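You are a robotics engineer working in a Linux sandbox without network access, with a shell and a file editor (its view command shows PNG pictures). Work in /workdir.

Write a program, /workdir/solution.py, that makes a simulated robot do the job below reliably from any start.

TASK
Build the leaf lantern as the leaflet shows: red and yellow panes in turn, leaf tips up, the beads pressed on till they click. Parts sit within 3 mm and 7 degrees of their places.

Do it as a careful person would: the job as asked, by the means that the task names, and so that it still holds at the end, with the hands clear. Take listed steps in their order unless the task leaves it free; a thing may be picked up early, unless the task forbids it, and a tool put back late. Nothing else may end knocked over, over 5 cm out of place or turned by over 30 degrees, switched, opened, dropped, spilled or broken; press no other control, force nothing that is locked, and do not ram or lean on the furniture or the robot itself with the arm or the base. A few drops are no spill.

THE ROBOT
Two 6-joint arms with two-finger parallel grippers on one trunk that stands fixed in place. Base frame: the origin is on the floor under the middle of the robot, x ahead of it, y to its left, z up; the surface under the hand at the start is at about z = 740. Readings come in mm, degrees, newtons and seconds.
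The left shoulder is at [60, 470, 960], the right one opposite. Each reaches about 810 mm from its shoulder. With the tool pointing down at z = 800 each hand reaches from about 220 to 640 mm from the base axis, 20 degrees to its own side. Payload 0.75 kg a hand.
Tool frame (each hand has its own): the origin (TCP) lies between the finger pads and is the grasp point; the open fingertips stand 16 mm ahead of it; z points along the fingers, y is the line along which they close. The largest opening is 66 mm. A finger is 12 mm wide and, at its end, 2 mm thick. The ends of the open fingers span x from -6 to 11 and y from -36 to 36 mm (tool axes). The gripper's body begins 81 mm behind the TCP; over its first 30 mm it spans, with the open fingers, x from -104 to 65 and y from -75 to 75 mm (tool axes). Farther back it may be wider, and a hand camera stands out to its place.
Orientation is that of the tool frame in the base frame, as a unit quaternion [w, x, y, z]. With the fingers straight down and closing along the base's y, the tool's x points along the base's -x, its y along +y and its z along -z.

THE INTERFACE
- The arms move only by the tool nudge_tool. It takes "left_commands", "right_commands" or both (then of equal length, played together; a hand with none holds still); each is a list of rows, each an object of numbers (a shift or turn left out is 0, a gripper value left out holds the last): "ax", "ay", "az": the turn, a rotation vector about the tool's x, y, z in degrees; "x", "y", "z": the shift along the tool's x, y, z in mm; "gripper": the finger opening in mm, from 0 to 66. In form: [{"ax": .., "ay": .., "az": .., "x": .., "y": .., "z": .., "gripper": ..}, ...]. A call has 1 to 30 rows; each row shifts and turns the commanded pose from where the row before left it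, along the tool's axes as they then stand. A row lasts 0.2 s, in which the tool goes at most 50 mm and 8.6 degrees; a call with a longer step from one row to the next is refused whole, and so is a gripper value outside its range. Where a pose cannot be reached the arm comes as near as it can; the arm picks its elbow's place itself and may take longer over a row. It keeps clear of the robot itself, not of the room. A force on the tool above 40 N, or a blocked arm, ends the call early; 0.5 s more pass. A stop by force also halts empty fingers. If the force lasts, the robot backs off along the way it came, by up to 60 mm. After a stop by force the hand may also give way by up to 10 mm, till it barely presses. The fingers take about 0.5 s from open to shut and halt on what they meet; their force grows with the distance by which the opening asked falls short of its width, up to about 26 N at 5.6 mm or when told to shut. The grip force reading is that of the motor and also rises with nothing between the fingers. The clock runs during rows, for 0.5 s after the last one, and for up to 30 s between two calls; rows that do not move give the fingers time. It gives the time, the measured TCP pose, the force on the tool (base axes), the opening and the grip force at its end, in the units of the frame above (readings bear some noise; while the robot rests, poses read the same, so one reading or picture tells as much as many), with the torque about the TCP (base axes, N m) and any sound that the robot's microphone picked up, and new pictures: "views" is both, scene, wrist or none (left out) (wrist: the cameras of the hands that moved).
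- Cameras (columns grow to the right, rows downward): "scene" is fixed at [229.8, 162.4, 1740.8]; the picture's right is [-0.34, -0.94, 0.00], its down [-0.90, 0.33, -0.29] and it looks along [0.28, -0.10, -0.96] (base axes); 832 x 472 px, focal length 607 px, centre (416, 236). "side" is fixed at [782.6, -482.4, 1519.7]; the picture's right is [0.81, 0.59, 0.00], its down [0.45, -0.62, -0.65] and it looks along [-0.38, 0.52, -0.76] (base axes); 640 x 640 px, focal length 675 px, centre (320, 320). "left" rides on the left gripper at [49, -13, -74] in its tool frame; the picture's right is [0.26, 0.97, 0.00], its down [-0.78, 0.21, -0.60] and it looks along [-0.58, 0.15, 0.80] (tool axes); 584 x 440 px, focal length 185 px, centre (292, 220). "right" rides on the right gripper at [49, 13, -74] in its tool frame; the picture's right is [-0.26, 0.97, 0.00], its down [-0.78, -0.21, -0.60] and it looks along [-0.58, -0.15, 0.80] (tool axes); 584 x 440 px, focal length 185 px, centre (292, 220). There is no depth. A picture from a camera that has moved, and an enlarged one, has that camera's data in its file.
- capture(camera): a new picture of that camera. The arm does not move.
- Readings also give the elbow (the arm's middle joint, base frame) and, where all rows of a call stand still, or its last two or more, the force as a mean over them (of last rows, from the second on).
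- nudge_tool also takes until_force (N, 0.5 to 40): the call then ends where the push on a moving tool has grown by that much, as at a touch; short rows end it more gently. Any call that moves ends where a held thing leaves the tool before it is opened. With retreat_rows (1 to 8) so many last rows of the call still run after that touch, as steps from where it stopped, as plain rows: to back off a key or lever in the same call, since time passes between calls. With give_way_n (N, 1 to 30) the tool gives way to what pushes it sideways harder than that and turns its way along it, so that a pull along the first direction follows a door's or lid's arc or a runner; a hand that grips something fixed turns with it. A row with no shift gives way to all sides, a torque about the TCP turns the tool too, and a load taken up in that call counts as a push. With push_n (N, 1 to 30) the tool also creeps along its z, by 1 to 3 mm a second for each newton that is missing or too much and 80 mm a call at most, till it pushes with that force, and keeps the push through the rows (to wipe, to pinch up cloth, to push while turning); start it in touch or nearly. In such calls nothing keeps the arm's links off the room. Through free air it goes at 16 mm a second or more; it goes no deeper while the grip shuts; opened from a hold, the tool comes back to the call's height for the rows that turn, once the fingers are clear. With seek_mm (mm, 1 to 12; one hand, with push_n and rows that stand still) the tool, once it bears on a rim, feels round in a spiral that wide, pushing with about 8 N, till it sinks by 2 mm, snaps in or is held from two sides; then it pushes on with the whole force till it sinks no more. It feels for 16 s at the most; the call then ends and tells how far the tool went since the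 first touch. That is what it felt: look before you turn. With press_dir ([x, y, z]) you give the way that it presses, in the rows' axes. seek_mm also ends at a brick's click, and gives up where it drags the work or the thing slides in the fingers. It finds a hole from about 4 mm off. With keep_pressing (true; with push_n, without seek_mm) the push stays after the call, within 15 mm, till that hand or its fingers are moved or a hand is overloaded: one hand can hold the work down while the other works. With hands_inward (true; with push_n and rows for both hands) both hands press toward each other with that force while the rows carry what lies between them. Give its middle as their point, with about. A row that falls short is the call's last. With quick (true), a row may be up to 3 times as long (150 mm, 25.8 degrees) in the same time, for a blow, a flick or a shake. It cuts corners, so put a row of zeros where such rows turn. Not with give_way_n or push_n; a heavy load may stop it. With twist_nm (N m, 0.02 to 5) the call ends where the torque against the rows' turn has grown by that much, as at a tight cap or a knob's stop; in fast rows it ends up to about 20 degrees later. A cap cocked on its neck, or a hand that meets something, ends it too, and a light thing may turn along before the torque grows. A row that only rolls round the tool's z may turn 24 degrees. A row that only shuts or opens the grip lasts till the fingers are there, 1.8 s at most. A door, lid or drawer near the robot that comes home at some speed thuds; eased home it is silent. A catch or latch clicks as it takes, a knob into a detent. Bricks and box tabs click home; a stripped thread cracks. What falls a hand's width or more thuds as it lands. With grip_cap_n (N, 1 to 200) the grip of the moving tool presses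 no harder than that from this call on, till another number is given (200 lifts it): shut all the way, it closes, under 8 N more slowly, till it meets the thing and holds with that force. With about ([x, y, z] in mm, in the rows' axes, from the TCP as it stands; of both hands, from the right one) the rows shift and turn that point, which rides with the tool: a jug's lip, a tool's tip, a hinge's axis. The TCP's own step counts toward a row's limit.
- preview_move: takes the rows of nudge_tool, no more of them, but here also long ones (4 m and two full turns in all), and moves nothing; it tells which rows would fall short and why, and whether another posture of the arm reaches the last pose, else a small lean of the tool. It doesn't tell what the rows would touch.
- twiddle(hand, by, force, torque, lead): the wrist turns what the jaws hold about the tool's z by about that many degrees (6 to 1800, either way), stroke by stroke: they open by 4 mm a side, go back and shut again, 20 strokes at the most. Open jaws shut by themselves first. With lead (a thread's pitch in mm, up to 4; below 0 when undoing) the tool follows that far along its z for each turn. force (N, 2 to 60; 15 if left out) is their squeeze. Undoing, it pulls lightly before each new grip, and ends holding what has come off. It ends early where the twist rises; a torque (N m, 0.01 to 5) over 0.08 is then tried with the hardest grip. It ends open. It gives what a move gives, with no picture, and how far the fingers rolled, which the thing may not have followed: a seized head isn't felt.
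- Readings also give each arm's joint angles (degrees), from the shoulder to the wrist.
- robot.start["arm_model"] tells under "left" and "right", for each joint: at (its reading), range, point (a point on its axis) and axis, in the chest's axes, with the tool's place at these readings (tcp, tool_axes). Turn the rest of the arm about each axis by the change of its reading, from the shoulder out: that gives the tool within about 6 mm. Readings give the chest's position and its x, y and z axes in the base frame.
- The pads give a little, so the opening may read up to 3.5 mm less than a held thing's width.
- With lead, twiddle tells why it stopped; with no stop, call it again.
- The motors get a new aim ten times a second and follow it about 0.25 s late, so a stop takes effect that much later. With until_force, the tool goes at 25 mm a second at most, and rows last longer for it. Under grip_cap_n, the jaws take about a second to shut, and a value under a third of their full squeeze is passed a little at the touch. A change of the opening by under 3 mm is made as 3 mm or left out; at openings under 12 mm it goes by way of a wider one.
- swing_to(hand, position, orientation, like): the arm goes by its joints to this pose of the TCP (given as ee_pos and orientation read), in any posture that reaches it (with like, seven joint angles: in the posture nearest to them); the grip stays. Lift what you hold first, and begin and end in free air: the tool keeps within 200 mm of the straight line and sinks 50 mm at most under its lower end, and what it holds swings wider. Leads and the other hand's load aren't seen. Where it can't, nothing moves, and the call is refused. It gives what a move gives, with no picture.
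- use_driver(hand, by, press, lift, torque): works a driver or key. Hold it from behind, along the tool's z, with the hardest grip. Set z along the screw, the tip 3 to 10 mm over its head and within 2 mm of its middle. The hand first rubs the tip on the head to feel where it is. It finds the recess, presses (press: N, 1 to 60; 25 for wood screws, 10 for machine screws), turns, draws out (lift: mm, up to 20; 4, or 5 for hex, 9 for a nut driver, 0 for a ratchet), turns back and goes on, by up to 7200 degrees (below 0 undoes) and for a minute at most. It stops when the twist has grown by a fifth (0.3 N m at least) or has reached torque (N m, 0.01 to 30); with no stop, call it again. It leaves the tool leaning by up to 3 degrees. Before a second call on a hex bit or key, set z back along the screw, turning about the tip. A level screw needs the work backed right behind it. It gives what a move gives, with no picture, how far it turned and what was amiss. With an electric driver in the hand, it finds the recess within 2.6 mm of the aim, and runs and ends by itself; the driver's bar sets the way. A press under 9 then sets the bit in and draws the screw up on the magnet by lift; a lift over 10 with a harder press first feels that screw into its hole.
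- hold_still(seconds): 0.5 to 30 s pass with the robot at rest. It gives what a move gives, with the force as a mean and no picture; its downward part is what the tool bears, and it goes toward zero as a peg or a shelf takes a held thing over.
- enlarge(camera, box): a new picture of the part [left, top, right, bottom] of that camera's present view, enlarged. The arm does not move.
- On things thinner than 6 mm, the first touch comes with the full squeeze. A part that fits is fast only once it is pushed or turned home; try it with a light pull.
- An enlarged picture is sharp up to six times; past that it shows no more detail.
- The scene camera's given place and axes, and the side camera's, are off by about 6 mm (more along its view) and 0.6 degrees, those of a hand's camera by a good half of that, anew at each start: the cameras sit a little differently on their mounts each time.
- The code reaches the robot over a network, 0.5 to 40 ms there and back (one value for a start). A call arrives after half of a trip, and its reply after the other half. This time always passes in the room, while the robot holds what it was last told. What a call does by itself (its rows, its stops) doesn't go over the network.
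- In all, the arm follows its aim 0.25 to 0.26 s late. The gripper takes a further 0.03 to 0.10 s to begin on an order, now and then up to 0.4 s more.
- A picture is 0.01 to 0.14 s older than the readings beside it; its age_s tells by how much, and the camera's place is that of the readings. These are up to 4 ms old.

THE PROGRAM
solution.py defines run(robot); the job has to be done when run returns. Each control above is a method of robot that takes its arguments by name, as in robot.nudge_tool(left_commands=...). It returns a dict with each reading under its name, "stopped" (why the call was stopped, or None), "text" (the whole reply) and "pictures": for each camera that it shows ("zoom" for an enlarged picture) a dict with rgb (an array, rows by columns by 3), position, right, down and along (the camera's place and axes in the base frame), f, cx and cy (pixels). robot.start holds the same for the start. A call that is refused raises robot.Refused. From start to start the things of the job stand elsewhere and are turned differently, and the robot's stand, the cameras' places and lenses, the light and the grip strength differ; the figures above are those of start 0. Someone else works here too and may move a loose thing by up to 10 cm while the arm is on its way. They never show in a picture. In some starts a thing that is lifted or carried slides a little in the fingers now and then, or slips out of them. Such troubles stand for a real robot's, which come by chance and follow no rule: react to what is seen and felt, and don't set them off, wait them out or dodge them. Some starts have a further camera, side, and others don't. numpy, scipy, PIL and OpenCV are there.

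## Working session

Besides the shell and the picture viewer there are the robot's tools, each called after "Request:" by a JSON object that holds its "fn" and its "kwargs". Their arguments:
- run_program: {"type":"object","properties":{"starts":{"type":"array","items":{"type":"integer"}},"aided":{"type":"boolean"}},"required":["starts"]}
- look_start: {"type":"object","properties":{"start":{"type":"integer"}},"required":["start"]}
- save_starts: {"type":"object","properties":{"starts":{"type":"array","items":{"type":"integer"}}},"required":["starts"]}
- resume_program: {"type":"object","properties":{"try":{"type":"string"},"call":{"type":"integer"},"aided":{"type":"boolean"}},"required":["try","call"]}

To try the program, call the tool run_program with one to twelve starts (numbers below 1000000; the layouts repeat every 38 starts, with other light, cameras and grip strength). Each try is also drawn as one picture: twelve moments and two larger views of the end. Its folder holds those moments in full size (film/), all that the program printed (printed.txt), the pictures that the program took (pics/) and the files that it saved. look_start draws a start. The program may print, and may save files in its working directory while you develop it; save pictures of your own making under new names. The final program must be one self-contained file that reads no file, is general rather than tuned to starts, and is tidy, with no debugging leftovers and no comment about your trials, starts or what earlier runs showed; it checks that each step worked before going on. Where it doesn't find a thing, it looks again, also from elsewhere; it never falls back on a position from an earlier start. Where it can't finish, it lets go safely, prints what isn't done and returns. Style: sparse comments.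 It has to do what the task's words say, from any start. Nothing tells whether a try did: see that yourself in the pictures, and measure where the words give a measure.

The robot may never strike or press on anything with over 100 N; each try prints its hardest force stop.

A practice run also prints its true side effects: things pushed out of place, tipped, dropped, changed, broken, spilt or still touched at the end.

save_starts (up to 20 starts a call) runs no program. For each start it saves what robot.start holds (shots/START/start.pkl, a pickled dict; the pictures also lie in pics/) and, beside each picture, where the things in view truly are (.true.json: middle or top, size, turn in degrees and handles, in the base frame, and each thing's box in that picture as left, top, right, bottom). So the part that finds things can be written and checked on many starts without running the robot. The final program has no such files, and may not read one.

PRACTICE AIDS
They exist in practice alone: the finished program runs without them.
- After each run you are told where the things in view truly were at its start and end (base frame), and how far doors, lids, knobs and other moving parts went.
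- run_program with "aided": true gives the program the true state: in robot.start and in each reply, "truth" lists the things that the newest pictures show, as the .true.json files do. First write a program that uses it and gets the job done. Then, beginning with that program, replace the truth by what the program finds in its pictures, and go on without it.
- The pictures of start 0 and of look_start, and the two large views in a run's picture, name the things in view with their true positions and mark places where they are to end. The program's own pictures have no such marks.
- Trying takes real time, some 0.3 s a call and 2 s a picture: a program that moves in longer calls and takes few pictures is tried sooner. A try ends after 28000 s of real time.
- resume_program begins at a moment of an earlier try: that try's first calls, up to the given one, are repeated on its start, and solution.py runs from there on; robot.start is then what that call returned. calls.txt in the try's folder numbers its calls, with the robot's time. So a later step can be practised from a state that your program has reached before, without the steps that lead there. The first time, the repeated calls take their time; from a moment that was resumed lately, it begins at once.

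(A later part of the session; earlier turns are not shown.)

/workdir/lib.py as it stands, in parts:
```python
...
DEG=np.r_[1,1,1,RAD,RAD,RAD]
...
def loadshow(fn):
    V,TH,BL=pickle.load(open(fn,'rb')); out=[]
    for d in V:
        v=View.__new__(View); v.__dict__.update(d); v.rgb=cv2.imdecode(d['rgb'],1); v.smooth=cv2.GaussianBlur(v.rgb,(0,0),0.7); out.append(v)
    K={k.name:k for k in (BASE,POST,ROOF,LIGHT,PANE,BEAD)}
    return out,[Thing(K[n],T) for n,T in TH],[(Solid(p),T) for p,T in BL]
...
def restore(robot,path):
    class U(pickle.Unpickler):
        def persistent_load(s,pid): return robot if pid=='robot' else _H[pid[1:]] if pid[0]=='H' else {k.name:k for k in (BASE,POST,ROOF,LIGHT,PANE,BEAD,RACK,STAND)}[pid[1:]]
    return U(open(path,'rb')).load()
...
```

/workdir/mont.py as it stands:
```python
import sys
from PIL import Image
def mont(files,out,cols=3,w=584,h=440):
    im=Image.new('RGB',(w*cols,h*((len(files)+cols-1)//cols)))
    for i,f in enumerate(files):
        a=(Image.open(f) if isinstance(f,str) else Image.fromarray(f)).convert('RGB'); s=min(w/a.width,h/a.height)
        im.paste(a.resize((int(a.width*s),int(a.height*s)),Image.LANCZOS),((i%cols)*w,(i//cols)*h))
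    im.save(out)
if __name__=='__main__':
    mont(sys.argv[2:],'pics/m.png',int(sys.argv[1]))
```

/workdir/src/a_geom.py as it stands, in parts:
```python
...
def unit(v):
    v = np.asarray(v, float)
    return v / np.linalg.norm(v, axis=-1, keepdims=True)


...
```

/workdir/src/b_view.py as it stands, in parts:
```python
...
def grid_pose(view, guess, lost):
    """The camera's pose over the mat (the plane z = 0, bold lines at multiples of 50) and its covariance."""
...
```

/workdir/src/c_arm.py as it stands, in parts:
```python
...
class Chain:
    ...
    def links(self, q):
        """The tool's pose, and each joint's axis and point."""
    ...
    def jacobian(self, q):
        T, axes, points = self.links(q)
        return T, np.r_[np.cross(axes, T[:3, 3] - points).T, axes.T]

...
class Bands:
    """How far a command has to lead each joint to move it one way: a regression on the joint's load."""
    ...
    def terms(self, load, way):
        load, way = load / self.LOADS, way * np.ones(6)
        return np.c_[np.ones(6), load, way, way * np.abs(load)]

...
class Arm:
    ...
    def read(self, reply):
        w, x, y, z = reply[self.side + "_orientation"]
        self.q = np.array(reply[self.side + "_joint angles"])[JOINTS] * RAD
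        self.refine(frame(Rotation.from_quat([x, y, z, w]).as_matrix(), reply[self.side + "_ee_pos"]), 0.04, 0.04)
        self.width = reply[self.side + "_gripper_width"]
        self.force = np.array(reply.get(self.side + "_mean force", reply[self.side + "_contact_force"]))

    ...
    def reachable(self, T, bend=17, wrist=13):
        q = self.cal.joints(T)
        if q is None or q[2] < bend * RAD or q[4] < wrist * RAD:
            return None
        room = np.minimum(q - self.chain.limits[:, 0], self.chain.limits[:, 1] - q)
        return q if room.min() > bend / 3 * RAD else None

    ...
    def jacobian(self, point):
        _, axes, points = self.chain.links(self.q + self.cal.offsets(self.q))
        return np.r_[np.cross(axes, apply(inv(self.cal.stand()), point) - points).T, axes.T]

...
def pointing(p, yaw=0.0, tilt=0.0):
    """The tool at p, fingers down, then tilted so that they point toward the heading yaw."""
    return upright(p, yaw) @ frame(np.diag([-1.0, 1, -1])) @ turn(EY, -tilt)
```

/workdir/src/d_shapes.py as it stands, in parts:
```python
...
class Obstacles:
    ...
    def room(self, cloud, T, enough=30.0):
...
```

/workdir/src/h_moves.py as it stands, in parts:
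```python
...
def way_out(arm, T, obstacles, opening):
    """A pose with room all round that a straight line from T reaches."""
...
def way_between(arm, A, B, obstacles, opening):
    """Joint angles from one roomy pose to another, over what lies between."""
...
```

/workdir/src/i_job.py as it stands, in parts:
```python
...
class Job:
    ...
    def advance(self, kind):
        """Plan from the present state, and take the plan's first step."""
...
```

```bash
cd /workdir; cat > t19.py <<'E'
from lib import *
job=restore(None,'runs/024_start53/ck_0752.pkl')
arm=job.arms[0]; print(arm.pose, np.degrees(arm.q), job.arms[1].parked, job.base.T)
print([ (t.T[:3,3],t.slot) for t in job.bench.all(BEAD)])
import traceback
def fake(self,arm,T,opening=None,parking=False):
    obstacles, width = self.obstacles(arm), opening or arm.width
    A, B = way_out(arm, arm.pose, obstacles, arm.width), way_out(arm, T, obstacles, width)
    print(arm.side,'A',A[:3,3],'B',B[:3,3],[None if q is None else np.degrees(q) for q in (arm.reachable(A,3,2),arm.reachable(B,3,2))], room(arm,A,obstacles,66), room(arm,B,obstacles,66),arm.width,width)
    way_between(arm, A, B, obstacles, max(width, arm.width))
    raise SystemExit
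Job.travel=fake
job.slot=0
try: job.advance(BEAD)
except Trouble: traceback.print_exc()
E
cd /tmp && PYTHONPATH=/workdir python3 - <<'E'
import os; os.chdir('/workdir'); exec(open('t19.py').read())
E
```

```text
Traceback (most recent call last):
  File "<stdin>", line 1, in <module>
  File "<string>", line 1, in <module>
  File "/workdir/lib.py", line 2, in <module>
    for _f in sorted(_g.glob('/workdir/src/[a-y]_*.py')): exec(compile(open(_f).read(),_f,'exec'))
                                                          ~~~~^^^^^^^^^^^^^^^^^^^^^^^^^^^^^^^^^^^^
  File "/workdir/src/a_geom.py", line 8, in <module>
    import cv2
ModuleNotFoundError: No module named 'cv2'
```

```bash
cd /workdir; python3 t19.py
```

```text
[[ -0.61  -0.52   0.6  537.46]
 [ -0.36   0.85   0.38 184.76]
 [ -0.71   0.01  -0.71 172.05]
 [  0.     0.     0.     1.  ]] [ 43.15  39.64  67.42 -43.07  70.11  92.03] True [[  0.85  -0.53   0.   517.74]
 [  0.53   0.85   0.   234.83]
 [  0.     0.     1.     0.  ]
 [  0.     0.     0.     1.  ]]
[(array([319.66, 236.91,   7.8 ]), None), (array([ 517.15, -135.92,    0.  ]), None), (array([479.37, -69.69,   0.  ]), None), (array([ 418.39, -119.76,    0.  ]), None), (array([572.54, 205.83, 125.  ]), 5), (array([587.31, -48.86,   0.  ]), None)]
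right A [ 278.05 -442.81  270.61] B [ 435.44 -106.54   48.05] [array([  4.94, -24.99, 122.43,  -0.98,  80.9 , -17.91]), array([43.11, 44.74, 72.18, -1.18, 61.62,  0.39])] 17.0 17.0 66.0 66
```

```bash
cd /workdir; cat > t19.py <<'E'
from lib import *
job=restore(None,'runs/024_start53/ck_0752.pkl')
arm=job.arms[0]
T=pointing((280,440,270),-20); obstacles=job.obstacles(arm)
A, B = way_out(arm, arm.pose, obstacles, arm.width), way_out(arm, T, obstacles, 66)
print(arm.width,'A',A[:3,3],'B',B[:3,3],[None if q is None else np.degrees(q) for q in (arm.reachable(A,3,2),arm.reachable(B,3,2))], room(arm,A,obstacles,arm.width),room(arm,A,obstacles,66), room(arm,B,obstacles,66))
E
python3 t19.py
```

```text
28.6 A [537.46 184.76 172.05] B [280. 440. 270.] [array([ 43.16,  39.66,  67.4 , -43.06,  70.12,  92.03]), array([  7.06, -22.18, 119.77,   4.65,  83.92, -12.33])] 17.0 10.065294531957584 17.0
```

```bash
cd /workdir; ls runs | tr '\n' ' '; echo; for d in runs/0{16,17,18,19,20,21,22,23,24}_*; do echo "$d grips $(grep -c '^  grip' $d/log.txt 2>/dev/null) | $(grep -h TROUBLE $d/log.txt 2>/dev/null | sort | uniq -c | tr -s ' ' | tr '\n' ';' | cut -c1-200)"; done; grep -h -o 'heard: [a-z, ]*' runs/*/log.txt | sort | uniq -c
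```

```text
002_start0 003_start0 004_start1 004_start12 004_start3 004_start9 005_start1 005_start3 006_start1 006_start3 007_start9 008_start9 009_start9 010_start9 011_start9 012_start9 013_start9 014_start9 015_start9 016_start11 016_start15 016_start16 016_start4 016_start7 016_start8 017_start4 018_start4 018_start8 018_start9 019_start4 020_start9 021_start11 021_start16 021_start7 022_start11 023_start42 023_start45 023_start47 023_start54 024_start38 024_start46 024_start49 024_start53 024_start83 024_start85 
runs/016_start11 grips 0 | 
runs/016_start15 grips 0 | 
runs/016_start16 grips 0 | 
runs/016_start4 grips 0 | 
runs/016_start7 grips 0 | 
runs/016_start8 grips 0 | 
runs/017_start4 grips 8 | 
runs/018_start4 grips 14 | 
runs/018_start8 grips 16 | 
runs/018_start9 grips 14 | 
runs/019_start4 grips 3 | 
runs/020_start9 grips 1 | 
runs/021_start11 grips 0 | 
runs/021_start16 grips 0 | 
runs/021_start7 grips 0 | 
runs/022_start11 grips 0 | 
runs/023_start42 grips 15 |  2 TROUBLE the pane is not home;
runs/023_start45 grips 15 |  1 TROUBLE the base is not where it was;
runs/023_start47 grips 14 |  1 TROUBLE the base is not where it was;
runs/023_start54 grips 15 |  1 TROUBLE the base is not where it was;
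runs/024_start38 grips 25 |  1 TROUBLE a bead does not click; 1 TROUBLE the bead does not go in; 2 TROUBLE the roof slipped out of the fingers;
runs/024_start46 grips 20 |  1 TROUBLE the base is not where it was; 1 TROUBLE the bead does not go in; 1 TROUBLE the bead is not where it was;
runs/024_start49 grips 15 | 
runs/024_start53 grips 19 |  1 TROUBLE the base is not where it was; 30 TROUBLE the left hand finds no way there;
runs/024_start83 grips 22 |  1 TROUBLE the bead is not where it was;
runs/024_start85 grips 20 | 
      1 heard: measure
      1 heard: pop 
      1 heard: pop, pop 
     43 heard: snap
```

```bash
cd /workdir; for d in runs/023_* runs/024_*; do echo "$d: $(grep -m1 'cand base' $d/log.txt | cut -c1-70) $(grep -o 'T  base [0-9,/-]*' $d/log.txt | uniq | head -4| tr '\n' ' ')"; done; awk '/^roof /{f=1} /^bead /{f=0} f' runs/024_start38/log.txt | grep -v '^    #' | cut -c1-170; grep -h 'heard: measure' runs/*/log.txt | cut -c1-300
```

```text
runs/023_start42:    cand base 466.0 98.0 0.48 [470.19 100.27  -0.  ] 30 0.98 774 T  base 482,90/-90/0 
runs/023_start45:    cand base 466.0 98.0 0.5 [470.23 100.33  -0.  ] 30 0.95 795 T  base 482,90/-90/0 T  base 481,91/-90/0 T  base 480,91/-90/0 T  base 480,92/-90/0 
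runs/023_start47:    cand base 416.0 49.0 0.48 [420.23  50.27  -0.  ] 30 0.97 561 T  base 432,40/-90/0 T  base 433,40/-91/0 T  base 434,40/-93/0 
runs/023_start54:    cand base 515.0 49.0 0.46 [520.21  50.25  -0.  ] 30 0.96 705 T  base 532,40/-90/0 
runs/024_start38:    cand base 515.0 97.0 0.47 [520.22 100.33  -0.  ] 30 0.95 718 T  base 532,90/-90/0 T  base 531,90/-90/0 T  base 531,91/-90/0 T  base 530,91/-90/0 
runs/024_start46:    cand base 515.0 -2.0 0.47 [520.23   0.23   0.  ] 30 0.96 636 T  base 532,-10/-90/0 T  base 532,-9/-90/0 T  base 530,-7/-90/0 T  base 529,-7/-90/0 
runs/024_start49:    cand base 466.0 99.0 0.47 [470.21 100.31   0.  ] 30 0.98 772 T  base 482,90/-90/0 T  base 483,89/-91/0 T  base 483,89/-90/0 
runs/024_start53:    cand base 466.0 199.0 0.46 [470.14 200.23   0.  ] 30 0.99 635 T  base 530,225/-88/0 T  base 529,225/-88/0 
runs/024_start83:    cand base 466.0 99.0 0.5 [470.19 100.31  -0.  ] 30 0.98 749 T  base 482,90/-90/0 T  base 481,90/-90/0 
runs/024_start85:    cand base 416.0 47.0 0.48 [420.24  50.28  -0.  ] 30 0.99 587 T  base 432,40/-90/0 
roof 0 from [382.41 318.28   0.  ] 0.9 [('take', 'l', ((0, 0, 26.5), 45, 15), 0), ('fit', 'l', ((0, 0, 26.5), 45, 15), 0)]
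  locate roof [-0.13  0.2   0.16 -0.2  -0.12  0.04] 0.85 265 True
  locate roof [-0.01 -0.08  0.07  0.05  0.02  0.02] 0.82 252 True
  grip left 24.6 0.88 [ 0.2  -0.58  0.24 -0.16 -0.32 -0.24]
  hold roof [ 0.2   0.01 -0.22  0.08  0.13 -0.29] 0.82 0.82 214 2
roof 0 from [381.8  316.94  13.38] 0.3 [('fit', 'l', ((0, 0, 26.5), 45, 15), 1)]
  !! stopped in row 5 (left hand): the held thing left the tool; the commanded pose is now the measured one stopped in row 5 (left hand): the held thing left the tool; th
  TROUBLE the roof slipped out of the fingers
   T  base 529,91/-90/0 | pa@1 r54 z29 t0 | pa@120 r54 z29 t0 | pa@180 r54 z29 t0 | pa@241 r53 z29 t0 | pa@300 r53 z29 t0 | pa@60 r54 z29 t0 | po@150 r62 z16 t0 | po@210 
checkpoint 641 trouble cpu 118 {'swi': (3, 0.69), 'nud': (386, 1.94), 'cap': (134, 0.66), 'enl': (118, 0.55)}
   cand roof 285.0 473.0 0.37 [280.37 474.87  -9.  ] 45 0.1 222
   cand roof 285.0 447.0 0.33 [280.28 447.05  -9.  ] 11 0.07 234
   cand roof 391.0 313.0 0.31 [386.29 312.29   0.  ] 17 0.82 381
  search roof []
   T  base 529,91/-90/0 | pa@1 r54 z29 t0 | pa@120 r54 z29 t0 | pa@180 r54 z29 t0 | pa@241 r53 z29 t0 | pa@300 r53 z29 t0 | pa@60 r54 z29 t0 | po@150 r62 z16 t0 | po@210 
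roof 0 from [386.29 312.29   0.  ] 0.9 [('take', 'l', ((0, 0, 26.5), 45, 15), 0), ('fit', 'l', ((0, 0, 26.5), 45, 15), 0)]
  locate roof [ 0.02  0.1   0.15 -0.19 -0.07  0.08] 0.85 265 True
  locate roof [-0.13  0.05  0.06  0.09 -0.01  0.  ] 0.83 254 True
  grip left 24.6 0.83 [-0.09 -0.51  0.7  -0.16  0.05 -0.07]
  hold roof [ 0.23 -0.02  0.17 -0.03  0.02 -0.07] 0.78 0.78 214 2
roof 0 from [386.46 312.58  15.25] 0.3 [('fit', 'l', ((0, 0, 26.5), 45, 15), 1)]
  !! stopped in row 5 (left hand): the held thing left the tool; the commanded pose is now the measured one stopped in row 5 (left hand): the held thing left the tool; th
  TROUBLE the roof slipped out of the fingers
   T  base 529,91/-90/0 | pa@1 r54 z29 t0 | pa@120 r54 z29 t0 | pa@180 r54 z29 t0 | pa@241 r53 z29 t0 | pa@300 r53 z29 t0 | pa@60 r54 z29 t0 | po@150 r62 z16 t0 | po@210 
checkpoint 668 trouble cpu 122 {'swi': (4, 0.7), 'nud': (403, 1.99), 'cap': (140, 0.66), 'enl': (121, 0.55)}
   cand roof 287.0 443.0 0.33 [280.74 440.43  -9.  ] 23 0.1 235
   cand roof 289.0 473.0 0.33 [281.04 474.07  -9.  ] 46 0.09 218
   cand roof 397.0 311.0 0.31 [392.19 310.56   0.  ] 14 0.82 379
  search roof []
   T  base 529,91/-90/0 | pa@1 r54 z29 t0 | pa@120 r54 z29 t0 | pa@180 r54 z29 t0 | pa@241 r53 z29 t0 | pa@300 r53 z29 t0 | pa@60 r54 z29 t0 | po@150 r62 z16 t0 | po@210 
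roof 0 from [392.19 310.56   0.  ] 0.9 [('take', 'l', ((0, 0, 26.5), 45, 15), 0), ('fit', 'l', ((0, 0, 26.5), 45, 15), 0)]
  locate roof [-0.1  -0.1   0.3   0.24 -0.21 -0.05] 0.89 265 True
  locate roof [-0.07 -0.06  0.01 -0.16 -0.02 -0.01] 0.86 254 True
  grip left 24.6 0.96 [ 0.89 -0.35  0.75  0.11  0.32  0.12]
  hold roof [-0.19  0.08 -0.01  0.1   0.09  0.19] 0.78 0.78 215 2
roof 0 from [391.96 310.11  16.67] 0.3 [('fit', 'l', ((0, 0, 26.5), 45, 15), 1)]
  lantern [ 0.58  0.14  0.26 -0.02  0.    0.35] 0.58 1058 True
  hold roof [ 0.13 -0.03 -0.05 -0.08  0.04 -0.01] 0.87 0.87 215 2
   T  base 529,91/-90/0 | pa@1 r54 z29 t0 | pa@120 r54 z29 t0 | pa@180 r54 z29 t0 | pa@241 r53 z29 t0 | pa@300 r53 z29 t0 | pa@60 r54 z29 t0 | po@150 r62 z16 t0 | po@210 
  lantern [-0.04  0.28  0.13 -0.02 -0.02  0.03] 0.7 782 True
  hold roof [ 0.04 -0.03 -0.01  0.02 -0.01  0.03] 0.86 0.86 215 2
   T  base 529,91/-90/0 | pa@1 r54 z29 t0 | pa@120 r54 z29 t0 | pa@180 r54 z29 t0 | pa@241 r54 z29 t0 | pa@300 r53 z29 t0 | pa@60 r54 z29 t0 | po@150 r62 z16 t0 | po@210 
  hover [ 1.69  0.17 19.88  0.72 -0.49  0.38] 3.77
  probe [ 0.02 -1.22 10.38 -0.12 -0.23 -0.08] [ 7.9 -5.9  0.3]
  lantern [-0.37  0.21  0.04 -0.01 -0.03 -0.35] 0.7 676 True
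  hold roof [-0.28  0.05  0.09 -0.35  4.78  0.28] 0.85 0.85 205 2
   T  base 529,91/-90/0 | pa@1 r53 z29 t1 | pa@121 r55 z29 t1 | pa@180 r54 z29 t0 | pa@240 r53 z29 t0 | pa@300 r53 z29 t0 | pa@60 r54 z29 t0 | po@149 r63 z16 t1 | po@209 
  seen [-0.92 -0.02 10.72  3.58  2.81  0.13]
  lantern [ 0.27 -0.32  0.19 -0.01 -0.    0.12] 0.59 930 True
  hold roof [-0.04  0.02  0.06 -0.    0.2   0.01] 0.84 0.84 212 2
   T  base 529,91/-90/0 | pa@1 r54 z29 t0 | pa@120 r54 z29 t0 | pa@180 r54 z29 t0 | pa@240 r53 z29 t0 | pa@300 r53 z29 t0 | pa@61 r54 z29 t0 | po@150 r62 z16 t0 | po@210 
  hover [-0.23  0.47 18.51  0.45 -0.23  0.19] 1.15
  probe [-0.66  0.21  5.82  0.49  0.1   0.26] [ 0.8 -1.3  0.4]
  lantern [-0.16  0.02  0.07 -0.01 -0.02 -0.06] 0.71 672 True
  hold roof [ 0.12 -0.14 -0.05 -0.08 -0.22 -0.04] 0.81 0.81 172 2
   T  base 529,91/-90/0 | pa@1 r54 z29 t0 | pa@120 r54 z29 t0 | pa@180 r54 z29 t0 | pa@240 r53 z29 t0 | pa@300 r53 z29 t0 | pa@61 r54 z29 t0 | po@150 r62 z16 t0 | po@210 
  seen [-0.75  0.11  6.29  0.44 -0.2   0.4 ]
  home [-0.84  0.16  0.07  0.15  0.13  0.14] [-1.1  1.6  2.3] 0
  watch [ 0.04  0.06 -0.59  0.   -0.    0.18] 0.61 165
  check [-0.34 -0.52  0.72  0.1   0.03  0.43] 0.76 0.79 96
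   T  base 529,91/-90/0 | pa@1 r54 z29 t0 | pa@120 r54 z29 t0 | pa@180 r54 z29 t0 | pa@240 r53 z29 t0 | pa@300 r53 z29 t0 | pa@61 r54 z29 t0 | po@150 r62 z16 t0 | po@210 
checkpoint 737 roof 0 cpu 129 {'swi': (4, 0.7), 'nud': (441, 2.01), 'cap': (157, 0.65), 'enl': (135, 0.55)}
    if F in (12,20,28) or 'click' in arm.heard: measure()
```

```bash
cd /workdir; sed -n '634,642p;662,669p' runs/024_start38/calls.txt | cut -c1-420; grep -B14 -A8 'TROUBLE the base' runs/024_start46/log.txt | cut -c1-140; ls runs/024_start46/show | grep nolan
```

```text
634 706.9 s nudge_tool
635 708.0 s nudge_tool
636 709.3 s nudge_tool
637 709.3 s capture
638 709.4 s enlarge
639 711.0 s nudge_tool
640 712.5 s nudge_tool
641 713.2 s swing_to
642 717.9 s nudge_tool
662 755.8 s nudge_tool
663 757.1 s nudge_tool
664 757.2 s capture
665 757.2 s enlarge
666 758.8 s nudge_tool
667 760.2 s nudge_tool
668 760.9 s swing_to
669 765.8 s nudge_tool
    #42
  hold post [ 0.35 -0.16  0.44  0.01 -0.02 -0.15] 0.8 0.8 93 2
    #43
   T  base 529,-7/-90/0 | po@30 r62 z16 t0 | po@330 r61 z16 t0 | po@92 r65 z36 t1
  lantern [ 0.03 -0.02 -0.06  0.   -0.   -0.04] 0.93 142 True
    #44
  hold post [ 0.19 -0.04  0.21 -0.   -0.13 -0.17] 0.8 0.8 93 2
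    #45
   T  base 529,-7/-90/0 | po@30 r62 z16 t0 | po@330 r61 z16 t0 | po@91 r63 z33 t0
  hover [ 2.03 -0.86 21.02 -0.26  0.72 -0.02] 5.02
  probe [ 5.47 -1.38 28.44 -1.19 -1.47  0.06] [-5.7  4.9 -0.7]
  mat? [ -6.09   4.66 -13.55   1.63   2.05   0.03] 1139.5174313565649
  lantern [ 8.94 -7.66 -0.   -0.    0.   -0.34] 0.19 163 False
    #46
  TROUBLE the base is not where it was
   T  base 529,-7/-90/0 | po@30 r62 z16 t0 | po@330 r61 z16 t0 | po@93 r67 z33 t0
checkpoint 212 trouble cpu 22 {'swi': (2, 0.42), 'nud': (128, 2.15), 'cap': (49, 0.85), 'enl': (33, 0.62)}
   cand base 497.0 2.0 0.44 [516.86   3.22  -0.  ] 30 0.94 292
  search base []
   T  base 529,-7/-90/0 | po@30 r62 z16 t0 | po@330 r61 z16 t0
    #47
post 1 from [256.04 449.26 181.26] 1.1 [('fit', 'l', ((0, 0, 85), 30, 15), 1)]
  lantern [-0.04  0.04 -0.07  0.   -0.   -0.04] 0.93 179 True
046_nolantern_base.jpg
046_nolantern_base.pkl
```

```bash
cd /workdir; grep -n -B32 'TROUBLE the base' runs/024_start46/log.txt | head -20| cut -c1-160; cat > t20.py <<'E'
from lib import *
M=pickle.load(open('runs/024_start46/moves.pkl','rb'))
for m in M:
    side,free,n,pause,q0,c0,anchor,way,run,cmd,q1,load,J,call=m
    if 192<=call<=212: print(call,side[0],n,'q0',np.degrees(q0),'want',np.degrees(anchor-q0),'miss',np.degrees(q1-anchor),'lead',np.degrees(cmd-anchor))
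E
python3 t20.py; python3 mont.py 3 runs/024_start46/show/04[2-6]*.jpg
```

```text
140-   T  base 529,-7/-90/0 | po@30 r62 z16 t0 | po@330 r61 z18 t1
141-  seen [-0.99 -0.44  2.   -0.08  0.48  0.14]
142-  home [-1.22 -0.51 -0.17 -0.13  0.39  0.11] [-0.4 -1.   4.1] 0
143-  watch [-0.13 -0.09  0.06  0.    0.    0.01] 0.84 101
144-  check [-0.04 -0.27 -0.25  0.06 -0.05 -0.01] 0.75 0.75 109
145-   T  base 529,-7/-90/0 | po@30 r62 z16 t0 | po@330 r61 z16 t0
146-    #38
147-checkpoint 179 post 5 cpu 19 {'swi': (2, 0.42), 'nud': (107, 2.19), 'cap': (43, 0.88), 'enl': (27, 0.64)}
148-post 1 from [530.12 280.2    1.  ] 1.1 [('take', 'l', ((0, 0, 85), 30, 15), 0), ('fit', 'l', ((0, 0, 85), 30, 15), 0)]
149-  locate post [ 0.69  0.26  0.05 -0.09  0.1  -1.43] 0.7 214 True
150-    #39
151-  locate post [ 0.29  0.02  0.05  0.06  0.   -1.09] 0.65 214 True
152-    #40
153-  grip left 15.2 0.85 [-0.7   0.71 -0.16 -0.13 -0.03  0.43]
154-  hold post [ 0.78 -0.11  0.84 -0.47 -0.1   0.02] 0.74 0.74 129 2
155-    #41
156-post 1 from [532.25 279.33  23.15] 1.0 [('fit', 'l', ((0, 0, 85), 30, 15), 1)]
157-  lantern [-0.31 -0.08 -0.06  0.   -0.   -0.36] 0.92 145 True
158-    #42
159-  hold post [ 0.35 -0.16  0.44  0.01 -0.02 -0.15] 0.8 0.8 93 2
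194 l 1 q0 [24.11 32.77 81.83 -6.85 54.34 27.92] want [ 0.   -0.49 -0.39  0.08  0.87 -0.14] miss [ 0.04  0.08 -0.37 -0.04  0.36 -0.11] lead [-0.   -2.51 -0.87  0.21  0.19 -0.23]
195 l 22 q0 [24.15 32.36 81.07 -6.81 55.56 27.68] want [ 14.88  27.18 -53.67  12.46  26.63 -47.18] miss [ 0.06  1.15 -1.13  0.08  0.97 -0.16] lead [ 0.1  -0.26  0.02  0.22 -0.22 -0.23]
196 l 1 q0 [ 39.1   60.7   26.27   5.73  83.17 -19.66] want [-0.06 -1.33  2.63  0.   -2.28  0.  ] miss [ 0.07  0.64 -0.72 -0.15  0.6   0.03] lead [-0.11 -3.03  0.08  0.04 -0.25 -0.08]
199 l 1 q0 [ 39.04  60.16  27.9    5.63  81.65 -19.6 ] want [ 0.    0.    0.44  0.21 -0.99 -0.53] miss [ 0.06 -0.35  0.19 -0.02 -0.14 -0.04] lead [-0.01 -1.81  0.14  0.22 -0.28 -0.23]
200 l 1 q0 [ 39.1   59.81  28.53   5.81  80.52 -20.17] want [ 0.    0.26  0.   -0.09  0.    0.  ] miss [-0.03  0.59 -0.86 -0.05  0.42 -0.05] lead [-0.01 -0.43 -0.37 -0.14 -0.06 -0.08]
201 l 1 q0 [ 39.07  60.66  27.68   5.67  80.94 -20.22] want [ 0.   -0.64  1.15  0.15 -0.66  0.  ] miss [-0.03  0.61 -1.03  0.09  0.69  0.03] lead [-0.01 -3.22  0.12  0.22 -0.27 -0.08]
204 l 1 q0 [ 38.99  60.82  27.41   5.9   81.21 -20.14] want [ 0.    0.    0.    0.   -0.13 -0.09] miss [ 0.   -0.11 -0.83 -0.    0.33 -0.03] lead [-0.01 -1.97 -0.34  0.04 -0.3  -0.23]
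205 l 1 q0 [ 38.99  60.71  26.58   5.9   81.41 -20.26] want [0.   0.52 0.   0.   0.21 0.  ] miss [-0.02  0.76 -2.1   0.01  1.27  0.07] lead [-0.01 -0.59 -0.34  0.04  0.15 -0.08]
206 l 1 q0 [ 38.96  61.99  24.48   5.91  82.89 -20.18] want [0.   0.31 0.   0.   0.   0.15] miss [-0.03  0.62 -1.92 -0.01  0.96 -0.06] lead [-0.01 -0.71 -0.34  0.04 -0.1   0.07]
207 l 1 q0 [ 38.94  62.92  22.57   5.9   83.84 -20.1 ] want [ 0.    0.    0.53  0.11  0.   -0.15] miss [-0.17  0.55 -2.03  0.14  1.32 -0.26] lead [-0.01 -2.13  0.18  0.21 -0.1  -0.23]
208 l 1 q0 [ 38.77  63.47  21.06   6.15  85.16 -20.5 ] want [ 0.    0.    1.    0.22 -0.71  0.13] miss [-0.02  1.15 -3.42 -0.11  1.96  0.24] lead [-0.01 -2.13  0.23  0.21 -0.3   0.07]
209 l 1 q0 [ 38.75  64.62  18.65   6.27  86.41 -20.13] want [ 0.    0.    1.09  0.12 -0.59 -0.11] miss [-0.07  0.36 -1.78  0.02  0.92  0.17] lead [-0.01 -2.13  0.28  0.22 -0.33 -0.23]
210 l 6 q0 [ 38.68  64.98  17.96   6.41  86.74 -20.08] want [ 0.36 -4.48 12.19 -0.56 -8.12 -0.47] miss [-0.2  -2.34  0.23 -0.01  0.23 -0.16] lead [ 0.09 -3.4   0.33 -0.14 -0.37 -0.23]
```

View /workdir/pics/m.png

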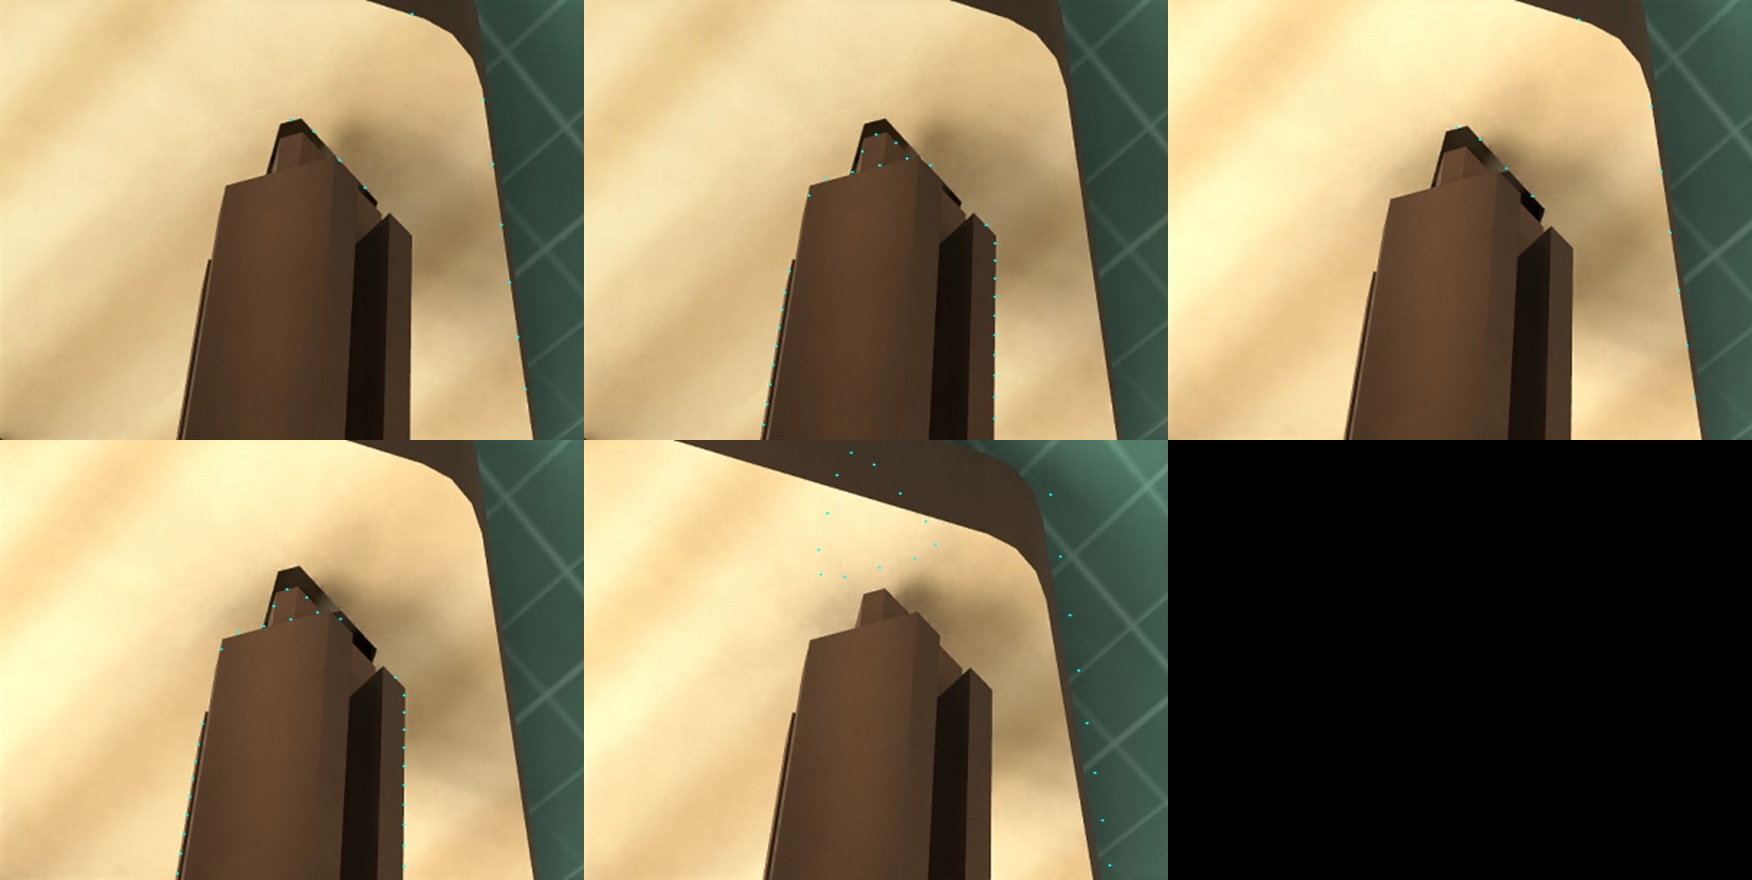

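```bash
cd /workdir; sed -i 's/192<=call<=212/209<=call<=216/' t20.py; python3 t20.py; sed -n '207,214p' runs/024_start46/calls.txt; ls runs/024_start46/pics | sed -n '1,3p'; ls runs/024_start46/pics | grep -E '^(20[0-9]|21[0-3])_'; cat runs/024_start46/pics/211_*.json | tr -d '\n ' | cut -c1-600
```

```text
209 l 1 q0 [ 38.75  64.62  18.65   6.27  86.41 -20.13] want [ 0.    0.    1.09  0.12 -0.59 -0.11] miss [-0.07  0.36 -1.78  0.02  0.92  0.17] lead [-0.01 -2.13  0.28  0.22 -0.33 -0.23]
210 l 6 q0 [ 38.68  64.98  17.96   6.41  86.74 -20.08] want [ 0.36 -4.48 12.19 -0.56 -8.12 -0.47] miss [-0.2  -2.34  0.23 -0.01  0.23 -0.16] lead [ 0.09 -3.4   0.33 -0.14 -0.37 -0.23]
213 l 19 q0 [ 38.83  58.33  30.18   5.83  79.12 -20.73] want [-28.89 -79.14  89.22  -5.82   5.11  12.51] miss [-0.23 -0.25  0.24  0.07  0.15 -0.24] lead [-0.11 -1.32  0.33 -0.15  0.11  0.07]
214 r 19 q0 [  4.97 -24.79 121.92  -1.35  81.48 -20.75] want [ 34.05  70.51 -66.2   10.58 -26.91 -10.12] miss [ 0.1   0.37 -0.31 -0.17  0.11 -0.06] lead [ 0.1  -0.05 -1.27  0.12 -0.18 -0.21]
216 r 14 q0 [ 39.12  45.91  55.76   9.15  54.48 -31.  ] want [ 23.04   5.6   -1.96 -29.89  10.61  94.07] miss [ 0.25 -0.15  0.41 -0.15 -0.31  0.25] lead [ 0.09 -0.13 -1.21 -0.14  0.23  0.1 ]
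207 257.6 s nudge_tool
208 258.5 s nudge_tool
209 259.4 s nudge_tool
210 261.1 s nudge_tool
211 261.1 s capture
212 261.3 s enlarge
213 265.9 s nudge_tool
214 270.6 s nudge_tool
000_left.json
000_left.png
000_right.json
203_right.json
203_right.png
204_zoom.json
204_zoom.png
209_left.json
209_left.png
210_zoom.json
210_zoom.png
212_left.json
212_left.png
213_zoom.json
213_zoom.pngcat: 'runs/024_start46/pics/211_*.json': No such file or directory
```

```bash
cd /workdir; cat > t21.py <<'E'
from lib import *
import glob
for run in sorted(glob.glob('runs/024_*')):
    M=pickle.load(open(run+'/moves.pkl','rb'))
    for s in ('left','right'):
        rows=[]
        for m in M:
            side,free,n,pause,q0,c0,anchor,way,run_,cmd,q1,load,J,call=m
            if side==s and free and abs(way[2])>0 and run_[2]>0.3*RAD: rows.append((np.degrees(anchor[2]),np.degrees(q1[2]-cmd[2]),way[2],np.degrees(q1[2]-anchor[2])))
        r=np.array(rows); out=[]
        for lo,hi in ((15,25),(25,32),(32,40),(40,55),(55,80),(80,130)):
            m=(r[:,0]>=lo)&(r[:,0]<hi)
            out.append('%d-%d: n%d %.2f±%.2f'%(lo,hi,m.sum(),r[m,3].mean(),r[m,3].std()) if m.any() else '')
        print(run[-2:],s[0],' | '.join(out))
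E
python3 t21.py; python3 - <<'E'
import pickle
s=pickle.load(open('/workdir/shots/0/start.pkl','rb')); print(s['arm_model']['left'])
E
```

```text
38 l  | 25-32: n2 -1.68±0.52 | 32-40: n26 0.02±0.83 | 40-55: n37 3.22±13.57 | 55-80: n57 0.01±0.33 | 80-130: n44 -0.11±0.34
38 r  | 25-32: n18 -0.09±0.57 | 32-40: n33 -0.06±0.47 | 40-55: n38 0.14±0.54 | 55-80: n33 -0.02±0.29 | 80-130: n31 0.06±0.22
46 l 15-25: n4 -2.31±0.65 | 25-32: n11 -0.33±0.94 | 32-40: n25 -0.50±0.92 | 40-55: n30 -0.07±0.58 | 55-80: n38 -0.00±0.38 | 80-130: n27 0.12±0.26
46 r 15-25: n2 1.29±1.00 | 25-32: n11 -0.12±0.86 | 32-40: n14 -0.14±0.71 | 40-55: n71 0.18±0.53 | 55-80: n56 -0.05±0.45 | 80-130: n26 -0.10±0.32
49 l 15-25: n1 -0.34±0.00 | 25-32: n4 -0.62±0.54 | 32-40: n13 -0.02±0.51 | 40-55: n23 -0.02±0.42 | 55-80: n28 -0.06±0.30 | 80-130: n41 -0.05±0.28
49 r  | 25-32: n1 0.84±0.00 | 32-40: n12 0.10±0.69 | 40-55: n19 0.10±0.41 | 55-80: n12 0.10±0.20 | 80-130: n23 0.06±0.24
53 l 15-25: n1 -4.22±0.00 | 25-32: n7 -1.10±0.93 | 32-40: n9 0.55±0.94 | 40-55: n38 -0.10±0.53 | 55-80: n69 0.03±0.37 | 80-130: n54 0.01±0.30
53 r  |  | 32-40: n3 0.73±0.45 | 40-55: n7 0.39±0.42 | 55-80: n15 0.15±0.27 | 80-130: n26 0.01±0.29
83 l  |  | 32-40: n18 -0.70±0.86 | 40-55: n53 -0.15±0.45 | 55-80: n49 -0.16±0.36 | 80-130: n52 0.13±0.36
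83 r  |  | 32-40: n23 -0.39±0.83 | 40-55: n52 0.27±0.67 | 55-80: n25 0.10±0.36 | 80-130: n53 0.10±0.32
85 l 15-25: n1 1.56±0.00 | 25-32: n3 -0.22±0.18 | 32-40: n16 0.02±0.50 | 40-55: n21 -0.04±0.43 | 55-80: n21 0.08±0.28 | 80-130: n47 -0.04±0.24
85 r 15-25: n7 -1.24±1.61 | 25-32: n18 -0.65±0.66 | 32-40: n23 -0.14±0.61 | 40-55: n16 -0.07±0.27 | 55-80: n20 0.06±0.23 | 80-130: n40 0.19±0.22
{'at': [51.6, 15.55, 0.0, 75.74, 0.15, 89.51, 51.47], 'range': [[-175.0, 175.0], [-104.0, 70.0], [0.0, 0.0], [2.0, 178.0], [-175.0, 175.0], [-105.0, 126.0], [-175.0, 175.0]], 'point': [[60.0, 470.0, -48.0], [60.0, 470.0, 0.0], [60.0, 470.0, 0.0], [145.6, 362.0, 273.1], [269.8, 205.3, 268.6], [331.9, 127.0, 266.3], [330.8, 127.9, 161.6]], 'axis': [[0.0, 0.0, -1.0], [0.7837, 0.6212, 0.0], [0.0, 0.0, 0.0], [0.7837, 0.6212, 0.0], [-0.621, 0.7835, 0.0224], [0.7836, 0.6212, -0.0026], [0.0106, -0.0092, 0.9999]], 'slides': [False, False, False, False, False, False, False], 'tcp': [329.8, 128.8, 66.6], 'tool_axes': [[-1.0, 0.0014, 0.0099], [0.0015, 1.0, 0.0091], [-0.0098, 0.0092, -0.9999]]}
```

```bash
cd /workdir; grep -h -E 'mat\?|MAT SLID' runs/02[34]*/log.txt | head -20; grep -c -E 'mat\?' runs/02[34]*/log.txt; cat runs/024_start46/pics/209_left.json | tr -d '\n ' | cut -c1-500; echo; cat runs/024_start46/pics/212_left.json | tr -d '\n ' | cut -c1-500; echo;  ls runs/024_start46/pics | wc -l; grep -h '  hover' runs/024*/log.txt | awk '{print $NF}' | sort -n | awk '{a[NR]=$1} END {print NR, a[int(NR*.5)], a[int(NR*.8)], a[int(NR*.9)], a[int(NR*.95)], a[NR]}'
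```

```text
  mat? [ 23.7   -6.38 -29.01   6.06  -9.07  -9.43] 13096.213358443989
  mat? [ -9.36 -11.99 -19.44 -16.02 -16.53  23.19] 60303.378049692845
  mat? [ -2.68   0.29 -23.92   0.15  -0.23  -0.12] 1287.526391881268
  mat? [ -6.09   4.66 -13.55   1.63   2.05   0.03] 1139.5174313565649
runs/023_start42/log.txt:0
runs/023_start45/log.txt:0
runs/023_start47/log.txt:0
runs/023_start54/log.txt:0
runs/024_start38/log.txt:3
runs/024_start46/log.txt:1
runs/024_start49/log.txt:0
runs/024_start53/log.txt:0
runs/024_start83/log.txt:0
runs/024_start85/log.txt:0
{"position":[470.1,256.5,944.7],"right":[-0.2976,0.9539,-0.0392],"down":[0.6125,0.2222,0.7586],"along":[0.7323,0.2018,-0.6504],"f":185.3,"cx":292.0,"cy":220.0,"age_s":0.023}

{"position":[477.8,260.4,918.9],"right":[-0.279,0.9594,-0.0416],"down":[0.6243,0.2141,0.7513],"along":[0.7296,0.1836,-0.6586],"f":185.3,"cx":292.0,"cy":220.0,"age_s":0.031}

806
134 1.1 2.66 3.36 3.77 6.41
```

```bash
cd /workdir; cat > t22.py <<'E'
from lib import *
job=restore(None,'runs/024_start46/ck_0212.pkl'); arm=job.arms[0]
for f in ('042_lantern_base','044_lantern_base','046_nolantern_base'):
    V,TH,BL=loadshow('runs/024_start46/show/'+f+'.pkl')
    for v in V:
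        print(f,np.degrees(v.q),'told',v.told[:3,3],'T',v.T[:3,3],'res',gap(arm.chain.fk(v.q)@arm.cal.mount,v.told)/DEG)
    v=V[0]
    for lost in (False,True):
        g=grid_pose(v,v.T,lost); print('   grid',lost,None if g is None else gap(v.T,g[0])/DEG)
print(arm.cal.x[:6]/RAD,arm.cal.x[6:12]/RAD,arm.cal.x[24:26],arm.cal.x[26:]/RAD)
cv2.imwrite('pics/a.png',np.hstack([loadshow('runs/024_start46/show/'+f+'.pkl')[0][0].rgb for f in ('044_lantern_base','046_nolantern_base')])[...,::-1])
E
python3 t22.py; grep -B6 -A3 'mat?' runs/024_start38/log.txt | cut -c1-130 | grep -v '^    #'
```

```text
042_lantern_base [ 39.04  60.15  27.93   5.63  81.63 -19.6 ] told [491.5 108.4 935.4] T [469.43 119.38 184.08] res [ 0.01 -0.01  0.    0.    0.    0.  ]
042_lantern_base [ 39.04  60.16  27.9    5.63  81.65 -19.6 ] told [491.5 108.4 935.5] T [469.44 119.37 184.18] res [ 0. -0.  0.  0.  0. -0.]
   grid False [-0.36  0.3  -0.06 -0.06 -0.08  0.  ]
   grid True [-0.36  0.3  -0.06 -0.06 -0.09  0.  ]
044_lantern_base [ 38.99  60.81  27.43   5.89  81.2  -20.14] told [493.1 107.5 931.1] T [470.85 118.67 179.75] res [ 0.01 -0.01  0.    0.    0.   -0.  ]
044_lantern_base [ 38.99  60.82  27.41   5.9   81.21 -20.14] told [493.1 107.5 931.1] T [470.86 118.66 179.75] res [ 0. -0.  0.  0.  0. -0.]
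   grid False [-0.34  0.31 -0.06 -0.06 -0.07 -0.01]
   grid True [-0.34  0.32 -0.06 -0.06 -0.07 -0.01]
046_nolantern_base [ 38.75  58.25  30.2    5.85  79.03 -20.74] told [495.  109.6 942.1] T [472.98 120.64 190.75] res [ 0.01 -0.    0.    0.    0.   -0.  ]
046_nolantern_base [ 38.83  58.33  30.18   5.83  79.12 -20.73] told [494.4 109.2 941.4] T [472.37 120.24 190.05] res [ 0. -0. -0.  0.  0. -0.]
   grid False None
   grid True [ -6.09   4.66 -13.55   1.63   2.05   0.03]
[ 0.75 -0.03 -0.12 -0.2  -2.54 -1.63] [ 0.    0.   -0.05  0.11  0.11  0.  ] [-0.48 -0.6 ] [-0.03 -0.06  0.06 -0.02  0.08 -0.02]
checkpoint 737 roof 0 cpu 129 {'swi': (4, 0.7), 'nud': (441, 2.01), 'cap': (157, 0.65), 'enl': (135, 0.55)}
bead 5 from [ 364.23 -233.04    0.  ] 6.4 [('take', 'r', ((0, 0, 7.9), 0, 60), 0), ('fit', 'r', ((0, 0, 7.9), 0, 60), 0)]
  examine [ 364.26 -232.94    7.9 ] 0 0.52 0.44
bead 5 from [ 364.26 -232.94    0.  ] 6.4 [('take', 'r', ((0, 0, 7.9), 0, 60), 0), ('fit', 'r', ((0, 0, 7.9), 0, 60), 0)]
  mat? [ 23.7   -6.38 -29.01   6.06  -9.07  -9.43] 13096.213358443989
  locate bead [ 1.43 -1.09 -0.39  0.2   0.35 -0.56] 0.54 172 False
  mat? [ -9.36 -11.99 -19.44 -16.02 -16.53  23.19] 60303.378049692845
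  locate bead [-0.18  0.09  0.15  0.03  0.09 -0.06] 0.54 172 False
  grip right 14.3 0.52 [0.13 0.42 0.16 0.04 0.12 0.17]
  mat? [ -2.68   0.29 -23.92   0.15  -0.23  -0.12] 1287.526391881268
  hold bead [-1.32  0.05  2.19 -0.02  0.05  0.14] 0.54 0.54 55 2
bead 5 from [ 361.68 -231.79   14.51] 3.4 [('fit', 'r', ((0, 0, 7.9), 0, 60), 1)]
```

View /workdir/pics/a.png

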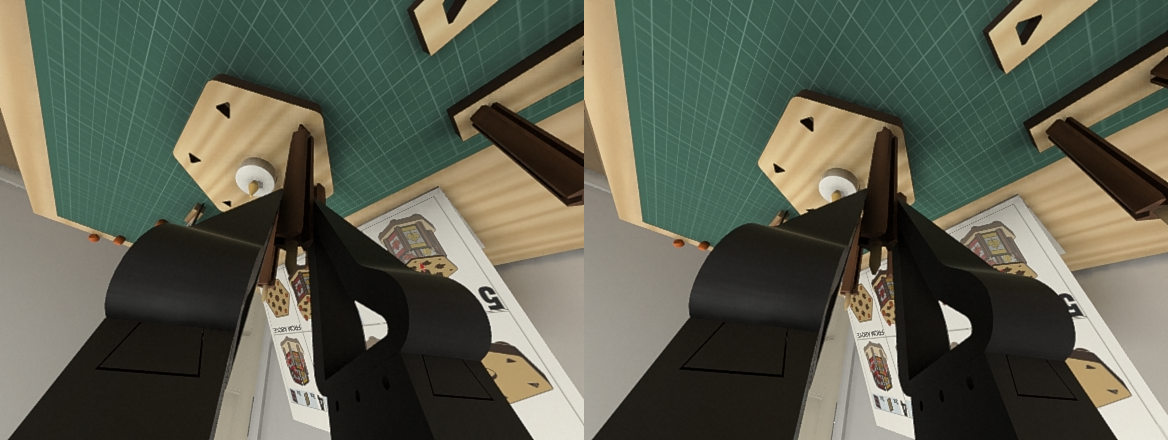

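```bash
cd /workdir; cat > t23.py <<'E'
from lib import *
import glob
B=Bands()
for run in sorted(glob.glob('runs/024_*')):
    M=pickle.load(open(run+'/moves.pkl','rb')); job=restore(None,sorted(glob.glob(run+'/ck_*'))[0])
    for arm in job.arms:
        R={k:[] for k in ('none','rad','xyz','rad_t','tool')}; Y=[]; ch=arm.chain; last=M[-1][-1]
        for m in M:
            side,free,n,pause,q0,c0,anchor,way,run_,cmd,q1,load,J,call=m
            if side!=arm.side or not free or np.abs(q1-anchor).max()>5*RAD: continue
            T,J=ch.jacobian(cmd); Ji=np.linalg.inv(J); rad=unit(ch.links(cmd)[2][4]-ch.shoulder); h=B.terms(load,way)
            for j in range(6):
                if run_[j]>0.15*RAD:
                    row=np.zeros(24); row[4*j:4*j+4]=h[j]; w=1/B.NOISE[j]
                    r=Ji[j,:3]@rad; seg=np.eye(4)[min(3,int(4*call/last))]
                    for k,e in (('none',[]),('rad',[r]),('xyz',Ji[j,:3]),('rad_t',r*seg),('tool',Ji[j,:3]@T[:3,:3])): R[k].append(np.r_[row,e]*w)
                    Y.append((q1[j]-cmd[j])*w)
        Y=np.array(Y); out=[]
        for k,A in R.items():
            A=np.array(A); w=np.ones(len(Y))
            for it in range(5):
                x=np.linalg.solve((A.T*w)@A+np.diag(np.r_[[1/(2*RAD)**2]*24,[0.1]*(A.shape[1]-24)]),(A.T*w)@Y); e=Y-A@x; w=1/(1+(e/2)**2)
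            out.append('%s %.2f %s'%(k,np.sqrt(np.mean(np.minimum(e*e,16))),x[24:]))
        print(run[-2:],arm.side[0],len(Y),' | '.join(out))
E
python3 t23.py
```

```text
38 l 999 none 1.71 [] | rad 1.71 [0.05] | xyz 1.70 [-0.43 -0.4  -0.27] | rad_t 1.51 [-0.98 -1.61  0.3   0.75] | tool 1.67 [-0.23 -0.87 -0.52]
38 r 949 none 1.74 [] | rad 1.74 [0.21] | xyz 1.58 [ 1.65 -1.11 -1.01] | rad_t 1.69 [-0.29 -0.23  0.31 -0.1 ] | tool 1.66 [ 0.45 -0.35  0.53]
46 l 780 none 1.86 [] | rad 1.76 [0.99] | xyz 1.73 [ 0.11 -1.08  0.87] | rad_t 1.68 [0.94 2.03 1.29 2.06] | tool 1.79 [-0.9  -0.37 -0.41]
46 r 1108 none 1.69 [] | rad 1.67 [-0.33] | xyz 1.64 [-1.12  0.03  1.11] | rad_t 1.61 [-1.02 -0.38 -1.34 -0.86] | tool 1.67 [-0.01  0.16 -0.73]
49 l 648 none 1.49 [] | rad 1.47 [0.4] | xyz 1.47 [ 0.49 -0.01  0.19] | rad_t 1.29 [-0.65 -0.4   0.39  0.47] | tool 1.46 [-0.27  0.34  0.04]
49 r 456 none 1.45 [] | rad 1.39 [-0.88] | xyz 1.39 [-0.95 -0.18 -0.19] | rad_t 1.33 [ 0.03 -0.98 -0.5  -0.92] | tool 1.38 [ 0.3   0.51 -0.27]
53 l 1036 none 1.60 [] | rad 1.56 [1.2] | xyz 1.57 [ 0.96 -0.16  0.91] | rad_t 1.47 [1.1  0.21 1.45 1.52] | tool 1.56 [-0.72  0.48 -1.07]
53 r 308 none 1.49 [] | rad 1.33 [-1.66] | xyz 1.23 [-0.72 -1.54  0.62] | rad_t 1.26 [-1.58 -1.27 -1.61 -2.26] | tool 1.34 [ 0.48 -0.14 -1.26]
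83 l 991 none 1.77 [] | rad 1.68 [1.83] | xyz 1.69 [ 0.88 -1.25  0.25] | rad_t 1.55 [0.66 1.53 1.75 2.1 ] | tool 1.73 [-0.82 -0.1   0.5 ]
83 r 906 none 1.79 [] | rad 1.79 [-0.04] | xyz 1.73 [ 0.12 -0.66  2.37] | rad_t 1.65 [ 1.01  0.63  0.29 -0.94] | tool 1.77 [-0.29 -0.38  0.3 ]
85 l 617 none 1.35 [] | rad 1.35 [0.02] | xyz 1.26 [-0.95 -0.18  2.77] | rad_t 1.30 [-0.41 -0.44  0.12 -0.85] | tool 1.32 [-0.01 -0.2  -0.74]
85 r 747 none 1.45 [] | rad 1.38 [0.81] | xyz 1.37 [0.37 0.15 1.64] | rad_t 1.37 [1.06 0.71 0.98 0.73] | tool 1.41 [-0.46  0.06 -0.27]
```

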